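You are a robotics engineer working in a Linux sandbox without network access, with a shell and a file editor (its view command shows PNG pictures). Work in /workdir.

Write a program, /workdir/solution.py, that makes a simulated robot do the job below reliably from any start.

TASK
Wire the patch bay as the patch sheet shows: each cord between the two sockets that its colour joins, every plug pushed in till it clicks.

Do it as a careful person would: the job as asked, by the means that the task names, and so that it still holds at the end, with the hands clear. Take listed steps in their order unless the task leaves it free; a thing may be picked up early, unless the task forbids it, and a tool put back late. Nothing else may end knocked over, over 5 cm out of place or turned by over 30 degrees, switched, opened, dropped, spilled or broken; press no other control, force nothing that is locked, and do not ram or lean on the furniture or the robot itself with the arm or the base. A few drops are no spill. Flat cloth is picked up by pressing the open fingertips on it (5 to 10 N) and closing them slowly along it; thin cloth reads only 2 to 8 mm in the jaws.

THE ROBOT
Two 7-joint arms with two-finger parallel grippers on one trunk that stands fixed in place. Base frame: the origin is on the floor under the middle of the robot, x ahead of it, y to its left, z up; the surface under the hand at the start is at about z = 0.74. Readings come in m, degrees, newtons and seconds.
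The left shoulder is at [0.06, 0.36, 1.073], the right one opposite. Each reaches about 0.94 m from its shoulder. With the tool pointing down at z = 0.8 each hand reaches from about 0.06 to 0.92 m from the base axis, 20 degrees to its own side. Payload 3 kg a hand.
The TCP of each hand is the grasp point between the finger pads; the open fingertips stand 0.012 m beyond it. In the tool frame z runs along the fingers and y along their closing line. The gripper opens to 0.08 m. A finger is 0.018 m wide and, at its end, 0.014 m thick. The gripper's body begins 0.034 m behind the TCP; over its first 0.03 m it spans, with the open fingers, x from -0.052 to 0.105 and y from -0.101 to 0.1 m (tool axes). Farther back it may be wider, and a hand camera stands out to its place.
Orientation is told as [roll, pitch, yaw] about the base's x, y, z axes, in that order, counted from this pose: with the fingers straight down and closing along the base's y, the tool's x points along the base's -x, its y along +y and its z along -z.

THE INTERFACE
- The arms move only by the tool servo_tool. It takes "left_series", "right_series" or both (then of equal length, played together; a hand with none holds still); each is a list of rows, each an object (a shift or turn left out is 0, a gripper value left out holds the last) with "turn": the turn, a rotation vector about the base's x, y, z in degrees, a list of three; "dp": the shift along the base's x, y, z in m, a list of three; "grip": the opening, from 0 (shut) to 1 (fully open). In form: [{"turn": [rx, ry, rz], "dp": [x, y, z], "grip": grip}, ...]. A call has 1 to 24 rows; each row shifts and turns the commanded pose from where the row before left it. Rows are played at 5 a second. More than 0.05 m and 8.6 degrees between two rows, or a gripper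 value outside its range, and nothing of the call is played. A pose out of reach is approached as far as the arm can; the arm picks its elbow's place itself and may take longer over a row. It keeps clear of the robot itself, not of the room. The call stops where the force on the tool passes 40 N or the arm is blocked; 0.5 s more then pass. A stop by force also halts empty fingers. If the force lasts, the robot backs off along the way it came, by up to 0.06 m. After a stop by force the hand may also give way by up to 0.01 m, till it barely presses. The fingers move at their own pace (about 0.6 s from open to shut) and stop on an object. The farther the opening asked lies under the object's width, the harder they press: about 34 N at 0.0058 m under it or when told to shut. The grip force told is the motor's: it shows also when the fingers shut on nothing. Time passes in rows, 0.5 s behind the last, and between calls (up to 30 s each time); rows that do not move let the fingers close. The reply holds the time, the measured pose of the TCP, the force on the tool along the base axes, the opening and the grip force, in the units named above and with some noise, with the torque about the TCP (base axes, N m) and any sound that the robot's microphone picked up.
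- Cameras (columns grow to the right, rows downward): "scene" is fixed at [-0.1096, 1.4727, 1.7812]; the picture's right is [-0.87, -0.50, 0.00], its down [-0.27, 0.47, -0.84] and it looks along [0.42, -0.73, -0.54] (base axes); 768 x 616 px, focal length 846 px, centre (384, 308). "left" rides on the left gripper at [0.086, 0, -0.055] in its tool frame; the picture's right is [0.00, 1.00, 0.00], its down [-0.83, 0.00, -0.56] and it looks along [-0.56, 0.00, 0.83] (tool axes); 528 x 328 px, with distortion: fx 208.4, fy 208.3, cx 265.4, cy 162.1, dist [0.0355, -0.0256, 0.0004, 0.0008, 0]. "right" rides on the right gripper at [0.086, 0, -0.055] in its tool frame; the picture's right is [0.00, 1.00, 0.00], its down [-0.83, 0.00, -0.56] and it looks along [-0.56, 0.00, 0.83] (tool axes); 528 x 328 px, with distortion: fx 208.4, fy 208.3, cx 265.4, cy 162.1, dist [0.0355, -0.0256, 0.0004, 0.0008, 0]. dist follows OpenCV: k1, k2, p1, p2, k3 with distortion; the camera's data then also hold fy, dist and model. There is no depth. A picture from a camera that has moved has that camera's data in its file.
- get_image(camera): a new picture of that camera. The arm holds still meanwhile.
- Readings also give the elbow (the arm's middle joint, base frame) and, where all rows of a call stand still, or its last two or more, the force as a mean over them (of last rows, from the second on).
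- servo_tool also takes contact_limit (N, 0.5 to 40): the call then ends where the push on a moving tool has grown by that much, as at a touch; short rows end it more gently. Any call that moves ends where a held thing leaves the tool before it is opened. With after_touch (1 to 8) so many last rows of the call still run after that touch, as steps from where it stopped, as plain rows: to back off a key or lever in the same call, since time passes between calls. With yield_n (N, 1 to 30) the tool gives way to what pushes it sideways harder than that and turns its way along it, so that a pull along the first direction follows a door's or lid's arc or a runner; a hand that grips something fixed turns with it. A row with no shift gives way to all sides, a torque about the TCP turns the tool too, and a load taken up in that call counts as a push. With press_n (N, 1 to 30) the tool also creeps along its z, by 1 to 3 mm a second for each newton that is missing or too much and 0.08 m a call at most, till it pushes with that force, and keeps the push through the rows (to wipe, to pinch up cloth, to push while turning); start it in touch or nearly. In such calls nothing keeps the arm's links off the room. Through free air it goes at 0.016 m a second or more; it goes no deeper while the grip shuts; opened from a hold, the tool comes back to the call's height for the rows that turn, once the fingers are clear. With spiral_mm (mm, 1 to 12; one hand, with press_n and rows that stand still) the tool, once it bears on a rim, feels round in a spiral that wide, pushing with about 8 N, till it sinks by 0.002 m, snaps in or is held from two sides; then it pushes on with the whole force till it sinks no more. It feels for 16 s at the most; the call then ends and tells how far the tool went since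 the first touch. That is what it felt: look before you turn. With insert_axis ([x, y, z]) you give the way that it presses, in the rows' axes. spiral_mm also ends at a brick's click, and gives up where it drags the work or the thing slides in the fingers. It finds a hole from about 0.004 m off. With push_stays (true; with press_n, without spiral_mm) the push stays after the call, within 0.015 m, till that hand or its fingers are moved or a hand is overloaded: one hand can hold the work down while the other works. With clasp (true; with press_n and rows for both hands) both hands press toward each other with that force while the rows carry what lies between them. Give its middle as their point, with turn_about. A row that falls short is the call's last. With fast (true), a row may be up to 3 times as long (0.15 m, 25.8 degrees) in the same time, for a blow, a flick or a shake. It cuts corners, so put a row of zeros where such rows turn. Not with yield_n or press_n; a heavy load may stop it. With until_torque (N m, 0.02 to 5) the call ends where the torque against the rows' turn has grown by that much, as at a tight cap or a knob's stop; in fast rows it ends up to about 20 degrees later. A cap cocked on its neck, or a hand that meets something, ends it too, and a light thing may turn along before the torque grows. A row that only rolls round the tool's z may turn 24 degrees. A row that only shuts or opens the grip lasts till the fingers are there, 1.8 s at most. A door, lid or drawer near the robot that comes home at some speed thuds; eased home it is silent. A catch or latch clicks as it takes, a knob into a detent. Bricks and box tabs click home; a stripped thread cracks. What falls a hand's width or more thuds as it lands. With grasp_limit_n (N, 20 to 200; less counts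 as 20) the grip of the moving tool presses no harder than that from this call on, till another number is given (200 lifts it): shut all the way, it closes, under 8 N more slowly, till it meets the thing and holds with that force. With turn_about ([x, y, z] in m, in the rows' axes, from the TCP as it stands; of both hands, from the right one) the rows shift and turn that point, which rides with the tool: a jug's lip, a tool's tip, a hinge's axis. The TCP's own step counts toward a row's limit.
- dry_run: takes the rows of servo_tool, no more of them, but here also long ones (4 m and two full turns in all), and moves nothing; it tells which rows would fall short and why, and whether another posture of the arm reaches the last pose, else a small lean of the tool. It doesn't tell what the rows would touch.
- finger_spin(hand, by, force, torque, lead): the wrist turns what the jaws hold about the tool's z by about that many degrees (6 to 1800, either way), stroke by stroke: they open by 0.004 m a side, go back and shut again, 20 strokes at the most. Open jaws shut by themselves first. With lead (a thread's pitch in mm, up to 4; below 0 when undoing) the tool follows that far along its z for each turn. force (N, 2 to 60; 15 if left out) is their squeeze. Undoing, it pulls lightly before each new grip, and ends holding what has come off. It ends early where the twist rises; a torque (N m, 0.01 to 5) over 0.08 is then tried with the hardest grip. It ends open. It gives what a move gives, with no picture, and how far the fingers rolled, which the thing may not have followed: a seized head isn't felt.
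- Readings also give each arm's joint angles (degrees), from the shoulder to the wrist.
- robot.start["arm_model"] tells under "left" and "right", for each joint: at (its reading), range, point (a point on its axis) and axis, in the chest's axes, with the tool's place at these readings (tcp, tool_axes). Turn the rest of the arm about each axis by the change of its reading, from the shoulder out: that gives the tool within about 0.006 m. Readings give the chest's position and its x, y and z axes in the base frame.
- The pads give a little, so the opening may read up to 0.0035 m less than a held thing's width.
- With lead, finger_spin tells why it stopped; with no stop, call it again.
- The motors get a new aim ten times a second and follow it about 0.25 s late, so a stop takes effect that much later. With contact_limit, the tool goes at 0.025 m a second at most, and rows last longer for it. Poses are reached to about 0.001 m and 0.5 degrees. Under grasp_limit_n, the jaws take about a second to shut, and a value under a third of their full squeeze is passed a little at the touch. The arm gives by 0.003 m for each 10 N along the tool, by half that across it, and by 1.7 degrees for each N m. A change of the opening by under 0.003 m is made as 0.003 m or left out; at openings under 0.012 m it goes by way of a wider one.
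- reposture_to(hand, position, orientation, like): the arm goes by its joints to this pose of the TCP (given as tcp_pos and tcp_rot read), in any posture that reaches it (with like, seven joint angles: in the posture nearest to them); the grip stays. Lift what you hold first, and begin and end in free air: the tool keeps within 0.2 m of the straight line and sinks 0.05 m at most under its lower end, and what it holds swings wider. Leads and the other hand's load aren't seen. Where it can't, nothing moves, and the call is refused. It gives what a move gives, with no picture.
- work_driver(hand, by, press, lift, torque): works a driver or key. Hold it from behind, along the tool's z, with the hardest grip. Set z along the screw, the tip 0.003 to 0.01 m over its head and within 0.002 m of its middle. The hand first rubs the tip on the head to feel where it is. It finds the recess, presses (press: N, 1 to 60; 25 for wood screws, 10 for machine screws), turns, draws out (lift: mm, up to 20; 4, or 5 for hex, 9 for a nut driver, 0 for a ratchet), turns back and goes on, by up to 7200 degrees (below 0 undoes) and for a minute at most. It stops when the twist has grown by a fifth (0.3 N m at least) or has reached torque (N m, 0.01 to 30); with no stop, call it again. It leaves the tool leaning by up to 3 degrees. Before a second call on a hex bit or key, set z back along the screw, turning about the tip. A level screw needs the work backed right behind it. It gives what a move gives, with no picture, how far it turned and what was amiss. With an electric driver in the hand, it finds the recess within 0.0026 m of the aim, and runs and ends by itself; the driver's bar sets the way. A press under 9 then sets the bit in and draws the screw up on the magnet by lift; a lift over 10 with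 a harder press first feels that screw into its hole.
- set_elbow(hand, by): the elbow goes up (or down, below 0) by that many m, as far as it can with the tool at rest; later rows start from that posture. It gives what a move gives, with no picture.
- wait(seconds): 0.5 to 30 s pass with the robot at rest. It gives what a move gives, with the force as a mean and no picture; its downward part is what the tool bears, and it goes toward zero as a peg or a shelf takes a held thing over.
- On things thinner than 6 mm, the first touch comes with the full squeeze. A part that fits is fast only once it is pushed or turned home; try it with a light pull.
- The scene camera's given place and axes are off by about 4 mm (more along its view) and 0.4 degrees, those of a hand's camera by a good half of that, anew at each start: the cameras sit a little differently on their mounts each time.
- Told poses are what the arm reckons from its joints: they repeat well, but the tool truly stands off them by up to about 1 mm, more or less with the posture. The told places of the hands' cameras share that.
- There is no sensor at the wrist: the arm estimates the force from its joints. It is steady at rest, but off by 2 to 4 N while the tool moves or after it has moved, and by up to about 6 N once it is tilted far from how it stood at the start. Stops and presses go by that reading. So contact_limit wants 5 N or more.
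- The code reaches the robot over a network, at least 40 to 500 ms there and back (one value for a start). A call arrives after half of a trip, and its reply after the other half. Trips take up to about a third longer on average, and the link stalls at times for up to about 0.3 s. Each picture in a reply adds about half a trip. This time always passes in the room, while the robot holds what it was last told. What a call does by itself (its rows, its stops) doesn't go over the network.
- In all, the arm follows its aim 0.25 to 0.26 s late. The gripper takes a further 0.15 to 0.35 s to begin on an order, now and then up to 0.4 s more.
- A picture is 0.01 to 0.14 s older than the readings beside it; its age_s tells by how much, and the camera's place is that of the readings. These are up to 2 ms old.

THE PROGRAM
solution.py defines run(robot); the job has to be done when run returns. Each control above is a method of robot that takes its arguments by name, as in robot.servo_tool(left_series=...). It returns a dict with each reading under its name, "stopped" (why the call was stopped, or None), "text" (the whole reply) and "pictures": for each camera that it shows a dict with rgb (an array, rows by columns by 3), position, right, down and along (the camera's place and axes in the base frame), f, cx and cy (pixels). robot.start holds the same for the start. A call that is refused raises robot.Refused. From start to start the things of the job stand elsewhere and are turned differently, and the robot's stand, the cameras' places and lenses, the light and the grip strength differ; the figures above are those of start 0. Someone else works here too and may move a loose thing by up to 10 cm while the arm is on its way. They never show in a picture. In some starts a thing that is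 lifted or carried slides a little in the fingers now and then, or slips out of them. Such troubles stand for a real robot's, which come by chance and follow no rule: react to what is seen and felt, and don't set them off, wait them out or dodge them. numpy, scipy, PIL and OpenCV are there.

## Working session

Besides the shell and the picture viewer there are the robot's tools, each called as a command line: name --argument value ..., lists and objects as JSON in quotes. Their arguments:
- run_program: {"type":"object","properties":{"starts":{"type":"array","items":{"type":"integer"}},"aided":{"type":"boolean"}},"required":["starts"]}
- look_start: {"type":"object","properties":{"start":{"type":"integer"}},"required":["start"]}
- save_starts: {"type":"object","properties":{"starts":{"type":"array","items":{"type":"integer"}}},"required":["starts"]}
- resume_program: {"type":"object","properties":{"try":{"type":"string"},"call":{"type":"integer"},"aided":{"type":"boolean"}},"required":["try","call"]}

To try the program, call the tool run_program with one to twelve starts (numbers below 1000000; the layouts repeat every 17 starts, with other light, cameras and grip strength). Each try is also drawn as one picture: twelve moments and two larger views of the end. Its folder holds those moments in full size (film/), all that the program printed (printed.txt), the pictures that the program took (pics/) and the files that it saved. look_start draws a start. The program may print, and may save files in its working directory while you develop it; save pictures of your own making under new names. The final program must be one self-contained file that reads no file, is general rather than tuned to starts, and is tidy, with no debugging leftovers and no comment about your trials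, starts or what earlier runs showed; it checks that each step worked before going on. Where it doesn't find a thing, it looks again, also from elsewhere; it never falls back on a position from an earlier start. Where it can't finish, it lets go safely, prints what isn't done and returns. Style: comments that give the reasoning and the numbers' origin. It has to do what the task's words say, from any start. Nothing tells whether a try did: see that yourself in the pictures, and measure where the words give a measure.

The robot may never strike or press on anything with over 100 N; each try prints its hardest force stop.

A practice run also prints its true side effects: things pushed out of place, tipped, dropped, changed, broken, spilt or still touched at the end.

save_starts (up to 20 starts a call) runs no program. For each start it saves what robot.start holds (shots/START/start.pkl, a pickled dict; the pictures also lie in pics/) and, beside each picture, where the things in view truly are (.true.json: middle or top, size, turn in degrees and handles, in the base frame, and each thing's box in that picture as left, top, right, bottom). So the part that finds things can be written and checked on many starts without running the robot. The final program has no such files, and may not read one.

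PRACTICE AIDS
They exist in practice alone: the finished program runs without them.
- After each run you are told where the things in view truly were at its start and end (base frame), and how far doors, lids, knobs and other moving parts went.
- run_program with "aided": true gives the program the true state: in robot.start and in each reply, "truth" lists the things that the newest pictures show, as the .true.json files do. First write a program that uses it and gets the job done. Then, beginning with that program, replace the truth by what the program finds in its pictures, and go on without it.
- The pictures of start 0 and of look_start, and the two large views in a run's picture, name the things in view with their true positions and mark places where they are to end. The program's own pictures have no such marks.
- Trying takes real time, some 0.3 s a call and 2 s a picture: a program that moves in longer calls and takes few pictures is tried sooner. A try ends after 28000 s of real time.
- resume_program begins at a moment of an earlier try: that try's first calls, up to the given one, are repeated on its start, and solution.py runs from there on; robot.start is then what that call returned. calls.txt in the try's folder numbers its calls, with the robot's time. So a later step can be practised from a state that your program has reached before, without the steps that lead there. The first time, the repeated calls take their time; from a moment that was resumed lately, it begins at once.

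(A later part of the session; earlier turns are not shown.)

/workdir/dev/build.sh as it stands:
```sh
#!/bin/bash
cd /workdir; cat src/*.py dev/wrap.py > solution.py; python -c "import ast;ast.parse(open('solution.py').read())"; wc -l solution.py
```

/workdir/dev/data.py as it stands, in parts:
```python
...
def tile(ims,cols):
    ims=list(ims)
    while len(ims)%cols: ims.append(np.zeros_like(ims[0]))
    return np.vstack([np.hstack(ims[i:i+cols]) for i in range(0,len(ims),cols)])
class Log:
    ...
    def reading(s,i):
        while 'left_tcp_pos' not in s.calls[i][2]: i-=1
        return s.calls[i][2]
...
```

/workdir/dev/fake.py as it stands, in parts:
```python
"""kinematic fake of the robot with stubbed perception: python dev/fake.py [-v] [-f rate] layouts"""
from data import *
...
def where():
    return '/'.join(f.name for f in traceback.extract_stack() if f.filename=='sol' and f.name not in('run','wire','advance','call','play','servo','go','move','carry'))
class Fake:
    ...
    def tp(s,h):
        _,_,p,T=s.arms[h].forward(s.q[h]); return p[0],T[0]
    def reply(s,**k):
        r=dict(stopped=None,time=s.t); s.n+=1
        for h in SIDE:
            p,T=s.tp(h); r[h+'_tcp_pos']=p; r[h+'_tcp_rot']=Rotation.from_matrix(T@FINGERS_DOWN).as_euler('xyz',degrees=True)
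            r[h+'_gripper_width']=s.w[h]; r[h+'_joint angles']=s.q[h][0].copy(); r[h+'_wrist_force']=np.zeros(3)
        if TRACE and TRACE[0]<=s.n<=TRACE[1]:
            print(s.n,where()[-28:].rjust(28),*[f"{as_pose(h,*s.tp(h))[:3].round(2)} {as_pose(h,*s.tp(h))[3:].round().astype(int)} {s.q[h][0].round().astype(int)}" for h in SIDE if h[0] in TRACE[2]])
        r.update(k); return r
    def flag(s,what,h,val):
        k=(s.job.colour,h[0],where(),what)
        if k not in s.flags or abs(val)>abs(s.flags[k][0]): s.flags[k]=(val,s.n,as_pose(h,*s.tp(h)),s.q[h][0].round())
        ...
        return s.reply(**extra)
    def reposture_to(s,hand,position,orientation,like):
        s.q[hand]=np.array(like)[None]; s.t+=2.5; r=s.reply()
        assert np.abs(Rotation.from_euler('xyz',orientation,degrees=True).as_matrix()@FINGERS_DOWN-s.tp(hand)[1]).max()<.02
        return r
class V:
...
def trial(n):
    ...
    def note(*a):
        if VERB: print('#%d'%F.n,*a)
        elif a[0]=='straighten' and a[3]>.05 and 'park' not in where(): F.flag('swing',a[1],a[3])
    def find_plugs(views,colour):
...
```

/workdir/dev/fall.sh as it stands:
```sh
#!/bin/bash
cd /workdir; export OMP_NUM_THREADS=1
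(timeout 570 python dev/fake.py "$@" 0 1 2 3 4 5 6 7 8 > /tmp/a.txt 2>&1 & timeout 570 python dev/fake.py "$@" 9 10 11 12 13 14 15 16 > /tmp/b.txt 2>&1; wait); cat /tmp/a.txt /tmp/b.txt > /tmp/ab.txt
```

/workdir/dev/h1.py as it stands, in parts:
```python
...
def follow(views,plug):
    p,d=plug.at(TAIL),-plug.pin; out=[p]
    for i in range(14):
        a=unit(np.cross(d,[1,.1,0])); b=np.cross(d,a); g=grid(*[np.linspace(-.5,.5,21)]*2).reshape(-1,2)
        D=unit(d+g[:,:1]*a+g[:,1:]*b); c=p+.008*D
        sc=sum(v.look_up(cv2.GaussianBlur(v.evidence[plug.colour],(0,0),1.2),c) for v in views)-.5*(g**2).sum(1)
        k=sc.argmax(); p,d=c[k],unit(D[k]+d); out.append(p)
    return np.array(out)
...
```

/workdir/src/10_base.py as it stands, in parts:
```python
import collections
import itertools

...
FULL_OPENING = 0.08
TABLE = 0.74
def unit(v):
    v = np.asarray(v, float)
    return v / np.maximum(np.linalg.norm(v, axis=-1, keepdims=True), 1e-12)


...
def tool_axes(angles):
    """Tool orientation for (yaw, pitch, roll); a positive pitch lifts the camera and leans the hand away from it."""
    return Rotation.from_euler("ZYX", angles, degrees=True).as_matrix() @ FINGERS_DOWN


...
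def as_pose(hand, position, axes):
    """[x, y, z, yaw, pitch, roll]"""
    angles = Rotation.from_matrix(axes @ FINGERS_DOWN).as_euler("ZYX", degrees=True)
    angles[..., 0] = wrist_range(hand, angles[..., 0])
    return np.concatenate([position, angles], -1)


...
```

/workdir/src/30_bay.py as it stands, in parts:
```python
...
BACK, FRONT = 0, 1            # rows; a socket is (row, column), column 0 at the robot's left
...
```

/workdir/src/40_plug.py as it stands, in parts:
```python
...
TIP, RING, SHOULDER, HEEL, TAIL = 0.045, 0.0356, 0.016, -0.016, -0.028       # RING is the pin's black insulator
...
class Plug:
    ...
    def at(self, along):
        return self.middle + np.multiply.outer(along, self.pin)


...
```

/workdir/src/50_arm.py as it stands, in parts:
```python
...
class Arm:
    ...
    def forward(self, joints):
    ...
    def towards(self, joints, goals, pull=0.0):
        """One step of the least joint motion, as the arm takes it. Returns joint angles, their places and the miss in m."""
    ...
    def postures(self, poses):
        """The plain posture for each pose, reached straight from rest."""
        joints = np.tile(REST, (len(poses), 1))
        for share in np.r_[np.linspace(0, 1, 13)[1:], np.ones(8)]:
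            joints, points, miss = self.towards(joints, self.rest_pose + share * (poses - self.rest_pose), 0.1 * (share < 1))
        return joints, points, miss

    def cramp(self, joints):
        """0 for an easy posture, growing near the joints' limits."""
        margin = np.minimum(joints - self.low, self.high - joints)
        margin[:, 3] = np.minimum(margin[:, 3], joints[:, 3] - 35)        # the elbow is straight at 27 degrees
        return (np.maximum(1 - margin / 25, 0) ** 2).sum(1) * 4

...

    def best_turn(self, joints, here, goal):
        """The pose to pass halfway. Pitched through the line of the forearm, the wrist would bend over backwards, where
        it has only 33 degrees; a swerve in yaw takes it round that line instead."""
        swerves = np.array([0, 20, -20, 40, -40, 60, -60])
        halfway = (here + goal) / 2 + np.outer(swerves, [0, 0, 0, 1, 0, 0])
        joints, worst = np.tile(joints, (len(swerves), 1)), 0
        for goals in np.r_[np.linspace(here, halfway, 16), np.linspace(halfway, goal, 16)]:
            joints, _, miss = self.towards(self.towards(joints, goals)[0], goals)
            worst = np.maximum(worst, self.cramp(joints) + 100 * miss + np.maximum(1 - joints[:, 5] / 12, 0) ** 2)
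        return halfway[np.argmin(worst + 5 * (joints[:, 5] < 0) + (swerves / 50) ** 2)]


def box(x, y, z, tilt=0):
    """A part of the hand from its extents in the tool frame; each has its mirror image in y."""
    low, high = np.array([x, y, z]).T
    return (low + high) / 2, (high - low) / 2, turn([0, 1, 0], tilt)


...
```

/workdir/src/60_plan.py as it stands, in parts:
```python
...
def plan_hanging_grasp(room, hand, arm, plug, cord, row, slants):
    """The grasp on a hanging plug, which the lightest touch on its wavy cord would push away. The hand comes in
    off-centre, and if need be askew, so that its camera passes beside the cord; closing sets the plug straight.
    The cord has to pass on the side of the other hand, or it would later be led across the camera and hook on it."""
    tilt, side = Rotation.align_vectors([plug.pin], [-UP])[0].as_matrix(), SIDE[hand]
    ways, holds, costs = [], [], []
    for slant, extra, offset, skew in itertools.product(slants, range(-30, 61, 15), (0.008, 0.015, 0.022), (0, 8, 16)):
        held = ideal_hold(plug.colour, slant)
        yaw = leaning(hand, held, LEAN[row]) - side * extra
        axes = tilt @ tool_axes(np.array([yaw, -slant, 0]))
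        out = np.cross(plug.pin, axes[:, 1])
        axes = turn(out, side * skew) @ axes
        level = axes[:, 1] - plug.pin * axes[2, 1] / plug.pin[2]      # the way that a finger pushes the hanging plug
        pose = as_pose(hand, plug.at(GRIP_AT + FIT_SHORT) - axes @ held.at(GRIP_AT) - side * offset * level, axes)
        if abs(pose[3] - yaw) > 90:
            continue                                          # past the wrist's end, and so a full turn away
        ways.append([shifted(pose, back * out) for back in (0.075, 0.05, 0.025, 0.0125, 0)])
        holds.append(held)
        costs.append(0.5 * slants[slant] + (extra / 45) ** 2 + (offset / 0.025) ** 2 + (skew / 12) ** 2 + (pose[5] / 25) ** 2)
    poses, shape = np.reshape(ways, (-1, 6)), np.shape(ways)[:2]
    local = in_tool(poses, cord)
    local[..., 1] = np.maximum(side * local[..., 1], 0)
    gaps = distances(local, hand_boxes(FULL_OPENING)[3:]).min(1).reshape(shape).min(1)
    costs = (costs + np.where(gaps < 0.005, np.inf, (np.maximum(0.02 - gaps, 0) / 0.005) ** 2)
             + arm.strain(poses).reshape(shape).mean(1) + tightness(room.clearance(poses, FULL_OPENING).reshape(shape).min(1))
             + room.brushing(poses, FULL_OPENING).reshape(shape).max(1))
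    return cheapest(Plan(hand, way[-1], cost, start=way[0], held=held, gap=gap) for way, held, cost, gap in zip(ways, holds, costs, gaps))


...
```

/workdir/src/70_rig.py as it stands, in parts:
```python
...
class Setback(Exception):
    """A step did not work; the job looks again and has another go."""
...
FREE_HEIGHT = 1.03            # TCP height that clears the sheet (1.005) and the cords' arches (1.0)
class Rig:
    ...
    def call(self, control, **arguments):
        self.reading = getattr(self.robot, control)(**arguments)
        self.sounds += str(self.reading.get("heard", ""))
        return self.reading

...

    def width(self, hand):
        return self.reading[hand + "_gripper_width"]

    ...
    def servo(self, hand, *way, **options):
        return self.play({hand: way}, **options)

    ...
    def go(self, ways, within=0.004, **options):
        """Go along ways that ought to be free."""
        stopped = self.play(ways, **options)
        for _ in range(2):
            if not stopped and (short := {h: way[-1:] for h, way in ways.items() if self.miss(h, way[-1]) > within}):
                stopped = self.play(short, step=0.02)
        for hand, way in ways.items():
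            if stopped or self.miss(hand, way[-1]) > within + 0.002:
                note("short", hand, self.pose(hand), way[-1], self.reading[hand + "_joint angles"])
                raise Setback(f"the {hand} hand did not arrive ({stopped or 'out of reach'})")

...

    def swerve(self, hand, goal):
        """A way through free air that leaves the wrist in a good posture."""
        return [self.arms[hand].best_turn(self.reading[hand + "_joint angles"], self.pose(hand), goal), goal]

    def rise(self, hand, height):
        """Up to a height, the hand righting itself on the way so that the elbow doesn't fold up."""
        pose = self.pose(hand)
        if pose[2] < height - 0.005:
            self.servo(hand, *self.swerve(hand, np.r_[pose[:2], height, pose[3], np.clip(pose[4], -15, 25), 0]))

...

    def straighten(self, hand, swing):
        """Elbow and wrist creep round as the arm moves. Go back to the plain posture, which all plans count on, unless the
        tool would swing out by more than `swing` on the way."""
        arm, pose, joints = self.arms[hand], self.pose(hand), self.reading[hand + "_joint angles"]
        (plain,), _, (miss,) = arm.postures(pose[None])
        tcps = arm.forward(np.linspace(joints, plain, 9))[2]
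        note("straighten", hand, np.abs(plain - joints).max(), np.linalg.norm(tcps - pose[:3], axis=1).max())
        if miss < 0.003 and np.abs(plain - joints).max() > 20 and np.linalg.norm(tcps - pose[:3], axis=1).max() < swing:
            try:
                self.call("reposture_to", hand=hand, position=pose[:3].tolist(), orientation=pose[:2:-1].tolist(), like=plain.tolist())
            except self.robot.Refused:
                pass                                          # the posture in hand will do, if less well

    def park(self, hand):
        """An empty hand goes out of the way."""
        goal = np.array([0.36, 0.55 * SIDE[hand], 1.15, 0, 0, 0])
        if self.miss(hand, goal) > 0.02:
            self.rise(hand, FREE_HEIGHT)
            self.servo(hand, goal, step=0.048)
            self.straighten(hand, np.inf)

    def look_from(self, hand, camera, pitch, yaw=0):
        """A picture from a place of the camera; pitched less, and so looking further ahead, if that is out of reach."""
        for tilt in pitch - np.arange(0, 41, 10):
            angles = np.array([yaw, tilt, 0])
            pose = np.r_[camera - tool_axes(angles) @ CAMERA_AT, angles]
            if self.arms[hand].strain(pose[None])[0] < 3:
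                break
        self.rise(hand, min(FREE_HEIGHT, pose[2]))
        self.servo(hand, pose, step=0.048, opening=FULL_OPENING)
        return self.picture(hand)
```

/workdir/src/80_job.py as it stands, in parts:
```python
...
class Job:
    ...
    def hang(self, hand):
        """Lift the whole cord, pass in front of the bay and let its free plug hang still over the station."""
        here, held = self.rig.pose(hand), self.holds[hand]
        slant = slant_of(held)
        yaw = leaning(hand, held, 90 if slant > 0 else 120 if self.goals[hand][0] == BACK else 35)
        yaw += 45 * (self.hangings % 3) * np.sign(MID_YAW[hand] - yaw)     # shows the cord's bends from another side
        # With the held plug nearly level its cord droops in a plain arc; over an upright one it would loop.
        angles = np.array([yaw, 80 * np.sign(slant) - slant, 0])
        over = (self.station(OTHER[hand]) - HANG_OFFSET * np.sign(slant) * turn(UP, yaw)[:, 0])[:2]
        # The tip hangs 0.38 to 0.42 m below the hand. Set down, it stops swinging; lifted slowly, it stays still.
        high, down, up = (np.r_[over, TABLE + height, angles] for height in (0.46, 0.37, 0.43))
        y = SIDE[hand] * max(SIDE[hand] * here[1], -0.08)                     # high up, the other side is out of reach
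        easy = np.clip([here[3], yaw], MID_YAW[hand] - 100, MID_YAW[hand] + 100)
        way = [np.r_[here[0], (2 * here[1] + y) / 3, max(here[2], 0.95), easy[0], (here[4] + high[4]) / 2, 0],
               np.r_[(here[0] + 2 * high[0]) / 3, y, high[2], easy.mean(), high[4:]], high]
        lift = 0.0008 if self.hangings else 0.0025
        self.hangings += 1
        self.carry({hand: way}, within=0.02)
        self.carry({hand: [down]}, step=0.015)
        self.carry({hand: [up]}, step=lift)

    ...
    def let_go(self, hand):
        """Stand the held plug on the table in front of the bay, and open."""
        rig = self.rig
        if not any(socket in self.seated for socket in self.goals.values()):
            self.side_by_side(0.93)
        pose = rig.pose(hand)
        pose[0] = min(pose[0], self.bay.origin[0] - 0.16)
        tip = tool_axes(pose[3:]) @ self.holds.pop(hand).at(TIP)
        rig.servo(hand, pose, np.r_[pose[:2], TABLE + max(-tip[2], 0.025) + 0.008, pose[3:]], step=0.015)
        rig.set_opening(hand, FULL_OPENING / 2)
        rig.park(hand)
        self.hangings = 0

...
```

```bash
cd /workdir && python - <<'E'
p='src/50_arm.py'; s=open(p).read()
a=s.index("    def best_turn("); b=s.index("def box(")
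s=s[:a]+'''    def follow(self, joints, ways):
        """For each of several ways from the present posture: the worst miss, and a cost for the worst posture on it."""
        joints, worst_miss, worst = np.tile(joints, (len(ways), 1)), 0, 0
        stops = np.swapaxes(ways, 0, 1)
        for goals in np.concatenate([np.linspace(here, goal, 16) for here, goal in zip(stops, stops[1:])]):
            joints, _, miss = self.towards(self.towards(joints, goals)[0], goals)
            worst_miss = np.maximum(worst_miss, miss)
            worst = np.maximum(worst, self.cramp(joints) + np.clip(1 - joints[:, 5] / 12, 0, 2) ** 2)
        return worst_miss, worst + 5 * (joints[:, 5] < 0)


'''+s[b:]
open(p,'w').write(s)
p='src/70_rig.py'; s=open(p).read()
s=s.replace('''        """Go along ways that ought to be free."""
        stopped''','''        """Go along ways that ought to be free."""
        for hand, way in ways.items():
            if self.arms[hand].follow(self.joints(hand), [[self.pose(hand), *way]])[0] > 0.08:
                note("stray", hand, self.pose(hand), way, self.joints(hand))
                self.straighten(hand, 0.15)
                raise Setback(f"the {hand} arm's joints would throw it off its way")
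        stopped''')
s=s.replace('''    def width(self, hand):''','''    def joints(self, hand):
        return np.array(self.reading[hand + "_joint angles"])

    def width(self, hand):''').replace('''way[-1], self.reading[hand + "_joint angles"])''','''way[-1], self.joints(hand))''')
a=s.index("    def swerve("); b=s.index("    def rise(")
s=s[:a]+'''    def swerve(self, hand, goal):
        """A way through free air. Pitched through the line of the forearm, the wrist would bend over backwards, where it
        has only 33 degrees; a swerve in yaw takes it round that line instead."""
        here, swerves = self.pose(hand), np.array([0, 20, -20, 40, -40, 60, -60])
        ways = [[here, (here + goal) / 2 + [0, 0, 0, swerve, 0, 0], goal] for swerve in swerves]
        miss, cost = self.arms[hand].follow(self.joints(hand), ways)
        return ways[np.argmin(100 * miss + cost + (swerves / 50) ** 2)][1:]

'''+s[b:]
a=s.index("    def straighten("); b=s.index("    def park(")
s=s[:a]+'''    def straighten(self, hand, swing):
        """Elbow and wrist creep round as the arm moves. Go back to the plain posture, which all plans count on, unless the
        tool would swing out by more than `swing` on the way. Raising the elbow first does much of it with the tool at rest."""
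        arm, pose = self.arms[hand], self.pose(hand)
        (plain,), (places,), (miss,) = arm.postures(pose[None])

        def swings():
            return np.linalg.norm(arm.forward(np.linspace(self.joints(hand), plain, 9))[2] - pose[:3], axis=1).max() > swing

        if miss > 0.003 or np.abs(plain - self.joints(hand)).max() < 20:
            return
        with contextlib.suppress(self.robot.Refused):         # then the posture in hand will do, if less well
            if swings() and (low := places[3, 2] - self.reading[hand + "_elbow"][2]) > 0.01:
                self.call("set_elbow", hand=hand, by=float(low))
                note("elbow", hand, low, self.joints(hand), plain, self.miss(hand, pose))
            if not swings():
                self.call("reposture_to", hand=hand, position=pose[:3].tolist(), orientation=pose[:2:-1].tolist(), like=plain.tolist())
            else: note("swing", hand, self.joints(hand), plain)

'''+s[b:]
s=s.replace('''        self.rise(hand, min(FREE_HEIGHT, pose[2]))
        self.servo(hand, pose, step=0.048, opening=FULL_OPENING)
''','''        self.rise(hand, min(FREE_HEIGHT, pose[2]))
        self.servo(hand, pose, step=0.048, opening=FULL_OPENING)
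        self.straighten(hand, 0.08)
''') if 0 else s
open(p,'w').write(s)
p='src/10_base.py'; s=open(p).read()
s=s.replace("import collections\n","import contextlib\n")
open(p,'w').write(s)
p='src/80_job.py'; s=open(p).read()
s=s.replace('''        tip = tool_axes(pose[3:]) @ self.holds.pop(hand).at(TIP)
        rig.servo(hand, pose, np.r_[pose[:2], TABLE + max(-tip[2], 0.025) + 0.008, pose[3:]], step=0.015)
''','''        below = max(self.holds.pop(hand).at(TIP)[2], 0.017)
        rig.servo(hand, pose, np.r_[pose[:2], TABLE + below + 0.008, pose[3], 0, 0], step=0.015)
''').replace('"""Stand the held plug on the table','"""Lay the held plug on the table')
open(p,'w').write(s)
p='src/60_plan.py'; s=open(p).read()
s=s.replace('''        if abs(pose[3] - yaw) > 90:
            continue                                          # past the wrist's end, and so a full turn away
''','''        if not -60 < side * (pose[3] - yaw) - extra < 40 + 25 * (row == BACK):
            continue                                          # the wrist would come to its end
''') if 0 else s.replace('''        if abs(pose[3] - yaw) > 90:
            continue                                          # past the wrist's end, and so a full turn away
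''','''        if abs(pose[3] - yaw) > 90 or side * pose[3] < -222:
            continue                                          # the wrist would come to its end
''')
open(p,'w').write(s)
p='dev/fake.py'; s=open(p).read()
s=s.replace("""r[h+'_wrist_force']=np.zeros(3)""","""r[h+'_wrist_force']=np.zeros(3); r[h+'_elbow']=s.arms[h].forward(s.q[h])[0][0,3]""")
s=s.replace("""        elif a[0]=='straighten' and a[3]>.05 and 'park' not in where(): F.flag('swing',a[1],a[3])""","""        elif a[0] in('swing','stray','elbow'): F.flag(a[0],a[1],1)""")
s=s.replace("""    def reposture_to(""","""    def set_elbow(s,hand,by):
        A=s.arms[hand]; goal=as_pose(hand,*s.tp(hand))[None]; z0=A.forward(s.q[hand])[0][0,3,2]
        for _ in range(200):
            z=A.forward(s.q[hand]+np.r_[np.zeros((1,7)),np.eye(7)*.1])[0][:,3,2]
            if z[0]>z0+by: break
            q=s.q[hand]+unit(z[1:]-z[0])
            for _ in range(2): q=A.towards(q,goal)[0]
            s.q[hand]=q
        s.t+=3; return s.reply()
    def reposture_to(""")
open(p,'w').write(s)
E
grep -n "collections" src/*.py; bash dev/fall.sh -f 0.12; grep -vE "insert/.* q6|hangs in|Trying again: the .*(missed|slipped|click)|q7 -20|held thing|q4 171|All cords" /tmp/ab.txt | cut -c1-150 | head -150
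```

```text
== 0: calls 387 sim 1069 cpu 17
      white l plug_in_first/side_by_side/straighten elbow 1.000 141 [0.47 0.18 1.07] [-180   20    0] [  -2  -28   29  150    8   37 -160]
      yellow l take_hanging/find_hanging hands 9.160 230 [0.49 0.11 0.94] [-110  -25    0] [  72    6  -48  136   43   47 -118]
      yellow l recover/park/rise hands 9.823 232 [0.4  0.1  1.03] [-55 -15   0] [ 41 -23  -5 154   5  35 -23]
      yellow l recover/park hands 8.058 233 [0.4  0.14 1.04] [-49 -14   0] [ 36 -30  -5 157   2  40 -20]
== 1: calls 387 sim 1051 cpu 17
      white l plug_in_first/side_by_side/straighten elbow 1.000 158 [0.47 0.17 1.07] [-180   20    0] [  -2  -29   29  151    8   37 -160]
== 2: calls 326 sim 880 cpu 13
== 3: calls 343 sim 932 cpu 15
== 4: calls 305 sim 829 cpu 12
== 5: calls 321 sim 883 cpu 14
== 6: calls 365 sim 1013 cpu 15
      white r take_hanging/find_hanging miss 0.028 171 [ 0.42 -0.05  0.93] [ 95 -27  -1] [116 -13 -78 150  31  20 -86]
== 7: calls 379 sim 1036 cpu 16
== 8: calls 298 sim 805 cpu 12
      green l plug_in_first q7 115.457 51 [ 0.69 -0.03  1.07] [90 20  0] [ 15  31  18  80  10  61 115]
== 9: calls 486 sim 1354 cpu 21
      green l take_hanging/hang q7 115.659 86 [0.5  0.07 1.11] [ 60 -34   0] [ 25  -1  20 116 -33  77 116]
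      blue l plug_in_first/side_by_side hands 6.652 175 [ 0.38 -0.02  1.15] [-139    0    0] [ 42 -12   7 121   1  71 -90]
      yellow l take_hanging/hang q7 115.748 314 [0.5  0.07 1.11] [ 60 -34   0] [ 32  -1  13 116 -33  77 116]
      yellow l take_hanging/find_hanging hands 8.085 343 [0.43 0.03 0.94] [-102  -25    0] [  45    1   -7  142   44   33 -101]
      yellow l plug_in_first/side_by_side hands 6.852 348 [ 0.43 -0.03  0.89] [81 44 11] [ 22  16  16 131  66  45  60]
== 10: calls 415 sim 1142 cpu 17
      blue r pick q6 -14.887 74 [ 0.57 -0.32  0.76] [ -7 -20   0] [ 23  36 -26 137 -47 -15  60]
      blue r pick/grip/set_opening q6 -14.887 75 [ 0.57 -0.32  0.76] [ -7 -20   0] [ 23  36 -26 137 -47 -15  60]
      blue r recover/set_opening q6 -14.147 66 [ 0.57 -0.32  0.76] [ -7 -20   0] [ 20  34 -20 140 -28 -14  41]
      blue r recover q6 -12.949 67 [ 0.57 -0.32  0.76] [ -7 -20   0] [ 20  32 -19 141 -28 -13  41]
== 11: calls 343 sim 941 cpu 14
== 12: calls 377 sim 1040 cpu 15
      orange r take_hanging/straighten elbow 1.000 306 [ 0.39 -0.12  0.87] [-94  10   0] [ 146    2 -108  157   31   19  104]
      orange r examine/look_from miss 0.187 373 [0.51 0.07 1.19] [-11 -19  12] [-32  -4  76 108  -6  53  56]
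== 13: calls 420 sim 1177 cpu 17
      yellow l take_hanging/find_hanging hands 6.415 224 [0.41 0.13 0.94] [-86 -25   0] [ 42 -12 -10 158  45  26 -95]
      orange r take_hanging/hang q7 118.596 358 [ 0.5  -0.02  1.11] [-60 -34   0] [ 35   5  14 108 -34  81 119]
== 14: calls 358 sim 971 cpu 14
== 15: calls 425 sim 1159 cpu 17
      blue r take_hanging/straighten elbow 1.000 109 [ 0.39 -0.15  0.87] [-88  10   0] [ 157    5 -121  159   35   22   91]
      white l plug_in_first/side_by_side hands 7.570 206 [0.38 0.04 1.14] [-141   -4    0] [  19  -20   22  127   12   72 -105]
== 16: calls 334 sim 925 cpu 14
      blue r take_hanging/straighten elbow 1.000 104 [ 0.44 -0.17  0.87] [-86  10   0] [ 98   6 -70 152  36  26  83]
      white l pick/travel miss 0.020 131 [0.52 0.4  1.03] [-216  -24   -2] [  -7    0    8  124  -15   76 -209]
```

```bash
cd /workdir && export OMP_NUM_THREADS=1; python dev/fake.py -f 0.12 -t 205 232 lr 0 | grep -v '^      ' | cut -c1-190 | head -34
```

```text
    78 blue Trying again: the right hand did not arrive (the held thing left the tool).
    189 yellow Trying again: the left hand missed the yellow plug.
    196 yellow Trying again: the right hand did not arrive (the held thing left the tool).
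205                         pick [0.36 0.55 1.15] [0 0 0] [  2 -42 -27 141 -18  79 -15] [ 0.48 -0.38  0.76] [150 -24   0] [   0   27   -5  134   18   42 -171]
206        pick/grip/set_opening [0.36 0.55 1.15] [0 0 0] [  2 -42 -27 141 -18  79 -15] [ 0.48 -0.38  0.76] [150 -24   0] [   0   27   -5  134   18   42 -171]
207                         pick [0.36 0.55 1.15] [0 0 0] [  2 -42 -27 141 -18  79 -15] [ 0.48 -0.38  0.82] [150 -24   0] [   1   18   -7  136   15   49 -169]
208            take_hanging/hang [0.36 0.55 1.15] [0 0 0] [  2 -42 -27 141 -18  79 -15] [ 0.4  -0.09  1.2 ] [167 -14   0] [  16  -18   16  117   14   91 -138]
209            take_hanging/hang [0.36 0.55 1.15] [0 0 0] [  2 -42 -27 141 -18  79 -15] [0.39 0.03 1.2 ] [170 -14   0] [  21   -5   24  104   13   89 -127]
210            take_hanging/hang [0.36 0.55 1.15] [0 0 0] [  2 -42 -27 141 -18  79 -15] [0.39 0.03 1.11] [170 -14   0] [  21   -4   25  116   13   76 -129]
211            take_hanging/hang [0.36 0.55 1.15] [0 0 0] [  2 -42 -27 141 -18  79 -15] [0.39 0.03 1.13] [170 -14   0] [  21   -4   24  113   13   79 -128]
212            take_hanging/hang [0.36 0.55 1.15] [0 0 0] [  2 -42 -27 141 -18  79 -15] [0.39 0.03 1.13] [170 -14   0] [  21   -4   24  113   13   79 -128]
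    212 yellow Trying again: the right hand did not arrive (the held thing left the tool).
213                 recover/park [0.36 0.55 1.15] [0 0 0] [  2 -42 -27 141 -18  79 -15] [ 0.36 -0.55  1.15] [0 0 0] [-40 -37   7 142   4  75 -36]
214      recover/park/straighten [0.36 0.55 1.15] [0 0 0] [  2 -42 -27 141 -18  79 -15] [ 0.36 -0.55  1.15] [0 0 0] [-13 -39 -16 142 -10  76 -22]
215 ick/locate/look_at/look_from [ 0.42 -0.03  1.04] [ 0 22  0] [ 29   9  14 111  13  77  38] [ 0.36 -0.55  1.15] [0 0 0] [-13 -39 -16 142 -10  76 -22]
216 ick/locate/look_at/look_from [0.5  0.1  1.03] [ 0 30  0] [ 20  12   7 107  12  88  23] [ 0.36 -0.55  1.15] [0 0 0] [-13 -39 -16 142 -10  76 -22]
217          pick/clear_for/park [0.36 0.55 1.15] [0 0 0] [ -4 -41 -23 141 -15  78 -18] [ 0.36 -0.55  1.15] [0 0 0] [-13 -39 -16 142 -10  76 -22]
218                  pick/travel [0.36 0.55 1.15] [0 0 0] [ -4 -41 -23 141 -15  78 -18] [ 0.48 -0.38  0.9 ] [150 -24   0] [  46   10  -53  135   19   63 -171]
219                  pick/travel [0.36 0.55 1.15] [0 0 0] [ -4 -41 -23 141 -15  78 -18] [ 0.48 -0.38  0.81] [150 -24   0] [  39   27  -44  134   35   55 -183]
220                         pick [0.36 0.55 1.15] [0 0 0] [ -4 -41 -23 141 -15  78 -18] [ 0.48 -0.38  0.78] [150 -24   0] [  37   32  -40  133   40   53 -186]
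221                         pick [0.36 0.55 1.15] [0 0 0] [ -4 -41 -23 141 -15  78 -18] [ 0.48 -0.38  0.76] [150 -24   0] [  35   35  -38  132   42   51 -188]
222        pick/grip/set_opening [0.36 0.55 1.15] [0 0 0] [ -4 -41 -23 141 -15  78 -18] [ 0.48 -0.38  0.76] [150 -24   0] [  35   35  -38  132   42   51 -188]
223                         pick [0.36 0.55 1.15] [0 0 0] [ -4 -41 -23 141 -15  78 -18] [ 0.48 -0.38  0.82] [150 -24   0] [  40   26  -45  135   34   55 -182]
224            take_hanging/hang [0.36 0.55 1.15] [0 0 0] [ -4 -41 -23 141 -15  78 -18] [ 0.42 -0.09  1.2 ] [130 -14   0] [ 53 -20 -19 120   8  80 -96]
225            take_hanging/hang [0.36 0.55 1.15] [0 0 0] [ -4 -41 -23 141 -15  78 -18] [0.42 0.08 1.2 ] [125 -14   0] [ 59  -1 -12 102  14  76 -81]
226            take_hanging/hang [0.36 0.55 1.15] [0 0 0] [ -4 -41 -23 141 -15  78 -18] [0.42 0.08 1.11] [125 -14   0] [ 59   0 -12 114  15  64 -84]
227            take_hanging/hang [0.36 0.55 1.15] [0 0 0] [ -4 -41 -23 141 -15  78 -18] [0.42 0.08 1.13] [125 -14   0] [ 59   0 -12 112  15  66 -84]
228            take_hanging/hang [0.36 0.55 1.15] [0 0 0] [ -4 -41 -23 141 -15  78 -18] [0.42 0.08 1.15] [125 -14   0] [ 59  -1 -12 109  14  69 -83]
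229            take_hanging/hang [0.36 0.55 1.15] [0 0 0] [ -4 -41 -23 141 -15  78 -18] [0.42 0.08 1.17] [125 -14   0] [ 59  -1 -12 107  14  72 -82]
230            take_hanging/hang [0.36 0.55 1.15] [0 0 0] [ -4 -41 -23 141 -15  78 -18] [0.42 0.08 1.17] [125 -14   0] [ 59  -1 -12 107  14  72 -82]
231    take_hanging/find_hanging [0.49 0.11 0.94] [-110  -25    0] [  72    6  -48  136   43   47 -118] [0.42 0.08 1.17] [125 -14   0] [ 59  -1 -12 107  14  72 -82]
232    take_hanging/find_hanging [0.4  0.1  0.94] [-55 -25   0] [ 64 -11 -24 163  30   4 -45] [0.42 0.08 1.17] [125 -14   0] [ 59  -1 -12 107  14  72 -82]
    232 yellow Trying again: the yellow cord hangs in the hand's way.
    326 orange Trying again: the right hand missed the orange plug.
```

```bash
cd /workdir && sed -i 's/yaw += 45 \* (self.hangings % 3)/yaw += 30 * (self.hangings % 3)/' src/80_job.py && python - <<'E'
p='src/70_rig.py'; s=open(p).read()
s=s.replace('''        self.rise(hand, min(FREE_HEIGHT, pose[2]))
''','''        self.rise(hand, min(FREE_HEIGHT, pose[2]))
        self.straighten(hand, 0.05)
''')
open(p,'w').write(s)
E
bash dev/fall.sh; grep -vE "insert/.* q6|hangs in|q7 -20|q4 171|All cords" /tmp/ab.txt | cut -c1-150 | head -40; cp -r src old/src_017; bash dev/build.sh
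```

```text
== 0: calls 276 sim 748 cpu 11
== 1: calls 314 sim 869 cpu 13
== 2: calls 275 sim 745 cpu 12
== 3: calls 301 sim 824 cpu 13
      green l take_hanging/straighten elbow 1.000 46 [0.49 0.14 0.87] [101  10   0] [ 82  15 -53 142  44  29  93]
== 4: calls 270 sim 735 cpu 12
== 5: calls 275 sim 746 cpu 12
== 6: calls 279 sim 745 cpu 13
== 7: calls 288 sim 785 cpu 13
== 8: calls 288 sim 783 cpu 13
      green l plug_in_first q7 115.457 51 [ 0.69 -0.03  1.07] [90 20  0] [ 15  31  18  80  10  61 115]
== 9: calls 280 sim 766 cpu 12
== 10: calls 303 sim 829 cpu 13
      blue r pick q6 -14.147 64 [ 0.57 -0.32  0.76] [ -7 -20   0] [ 20  34 -20 140 -28 -14  41]
      blue r pick/grip/set_opening q6 -14.147 65 [ 0.57 -0.32  0.76] [ -7 -20   0] [ 20  34 -20 140 -28 -14  41]
== 11: calls 273 sim 737 cpu 12
== 12: calls 273 sim 744 cpu 12
== 13: calls 284 sim 785 cpu 12
== 14: calls 300 sim 824 cpu 13
== 15: calls 301 sim 813 cpu 14
== 16: calls 292 sim 791 cpu 13
      white l pick/travel miss 0.020 113 [0.52 0.4  1.03] [-216  -24   -2] [ -10    0   11  124  -15   76 -209]
1747 solution.py
```

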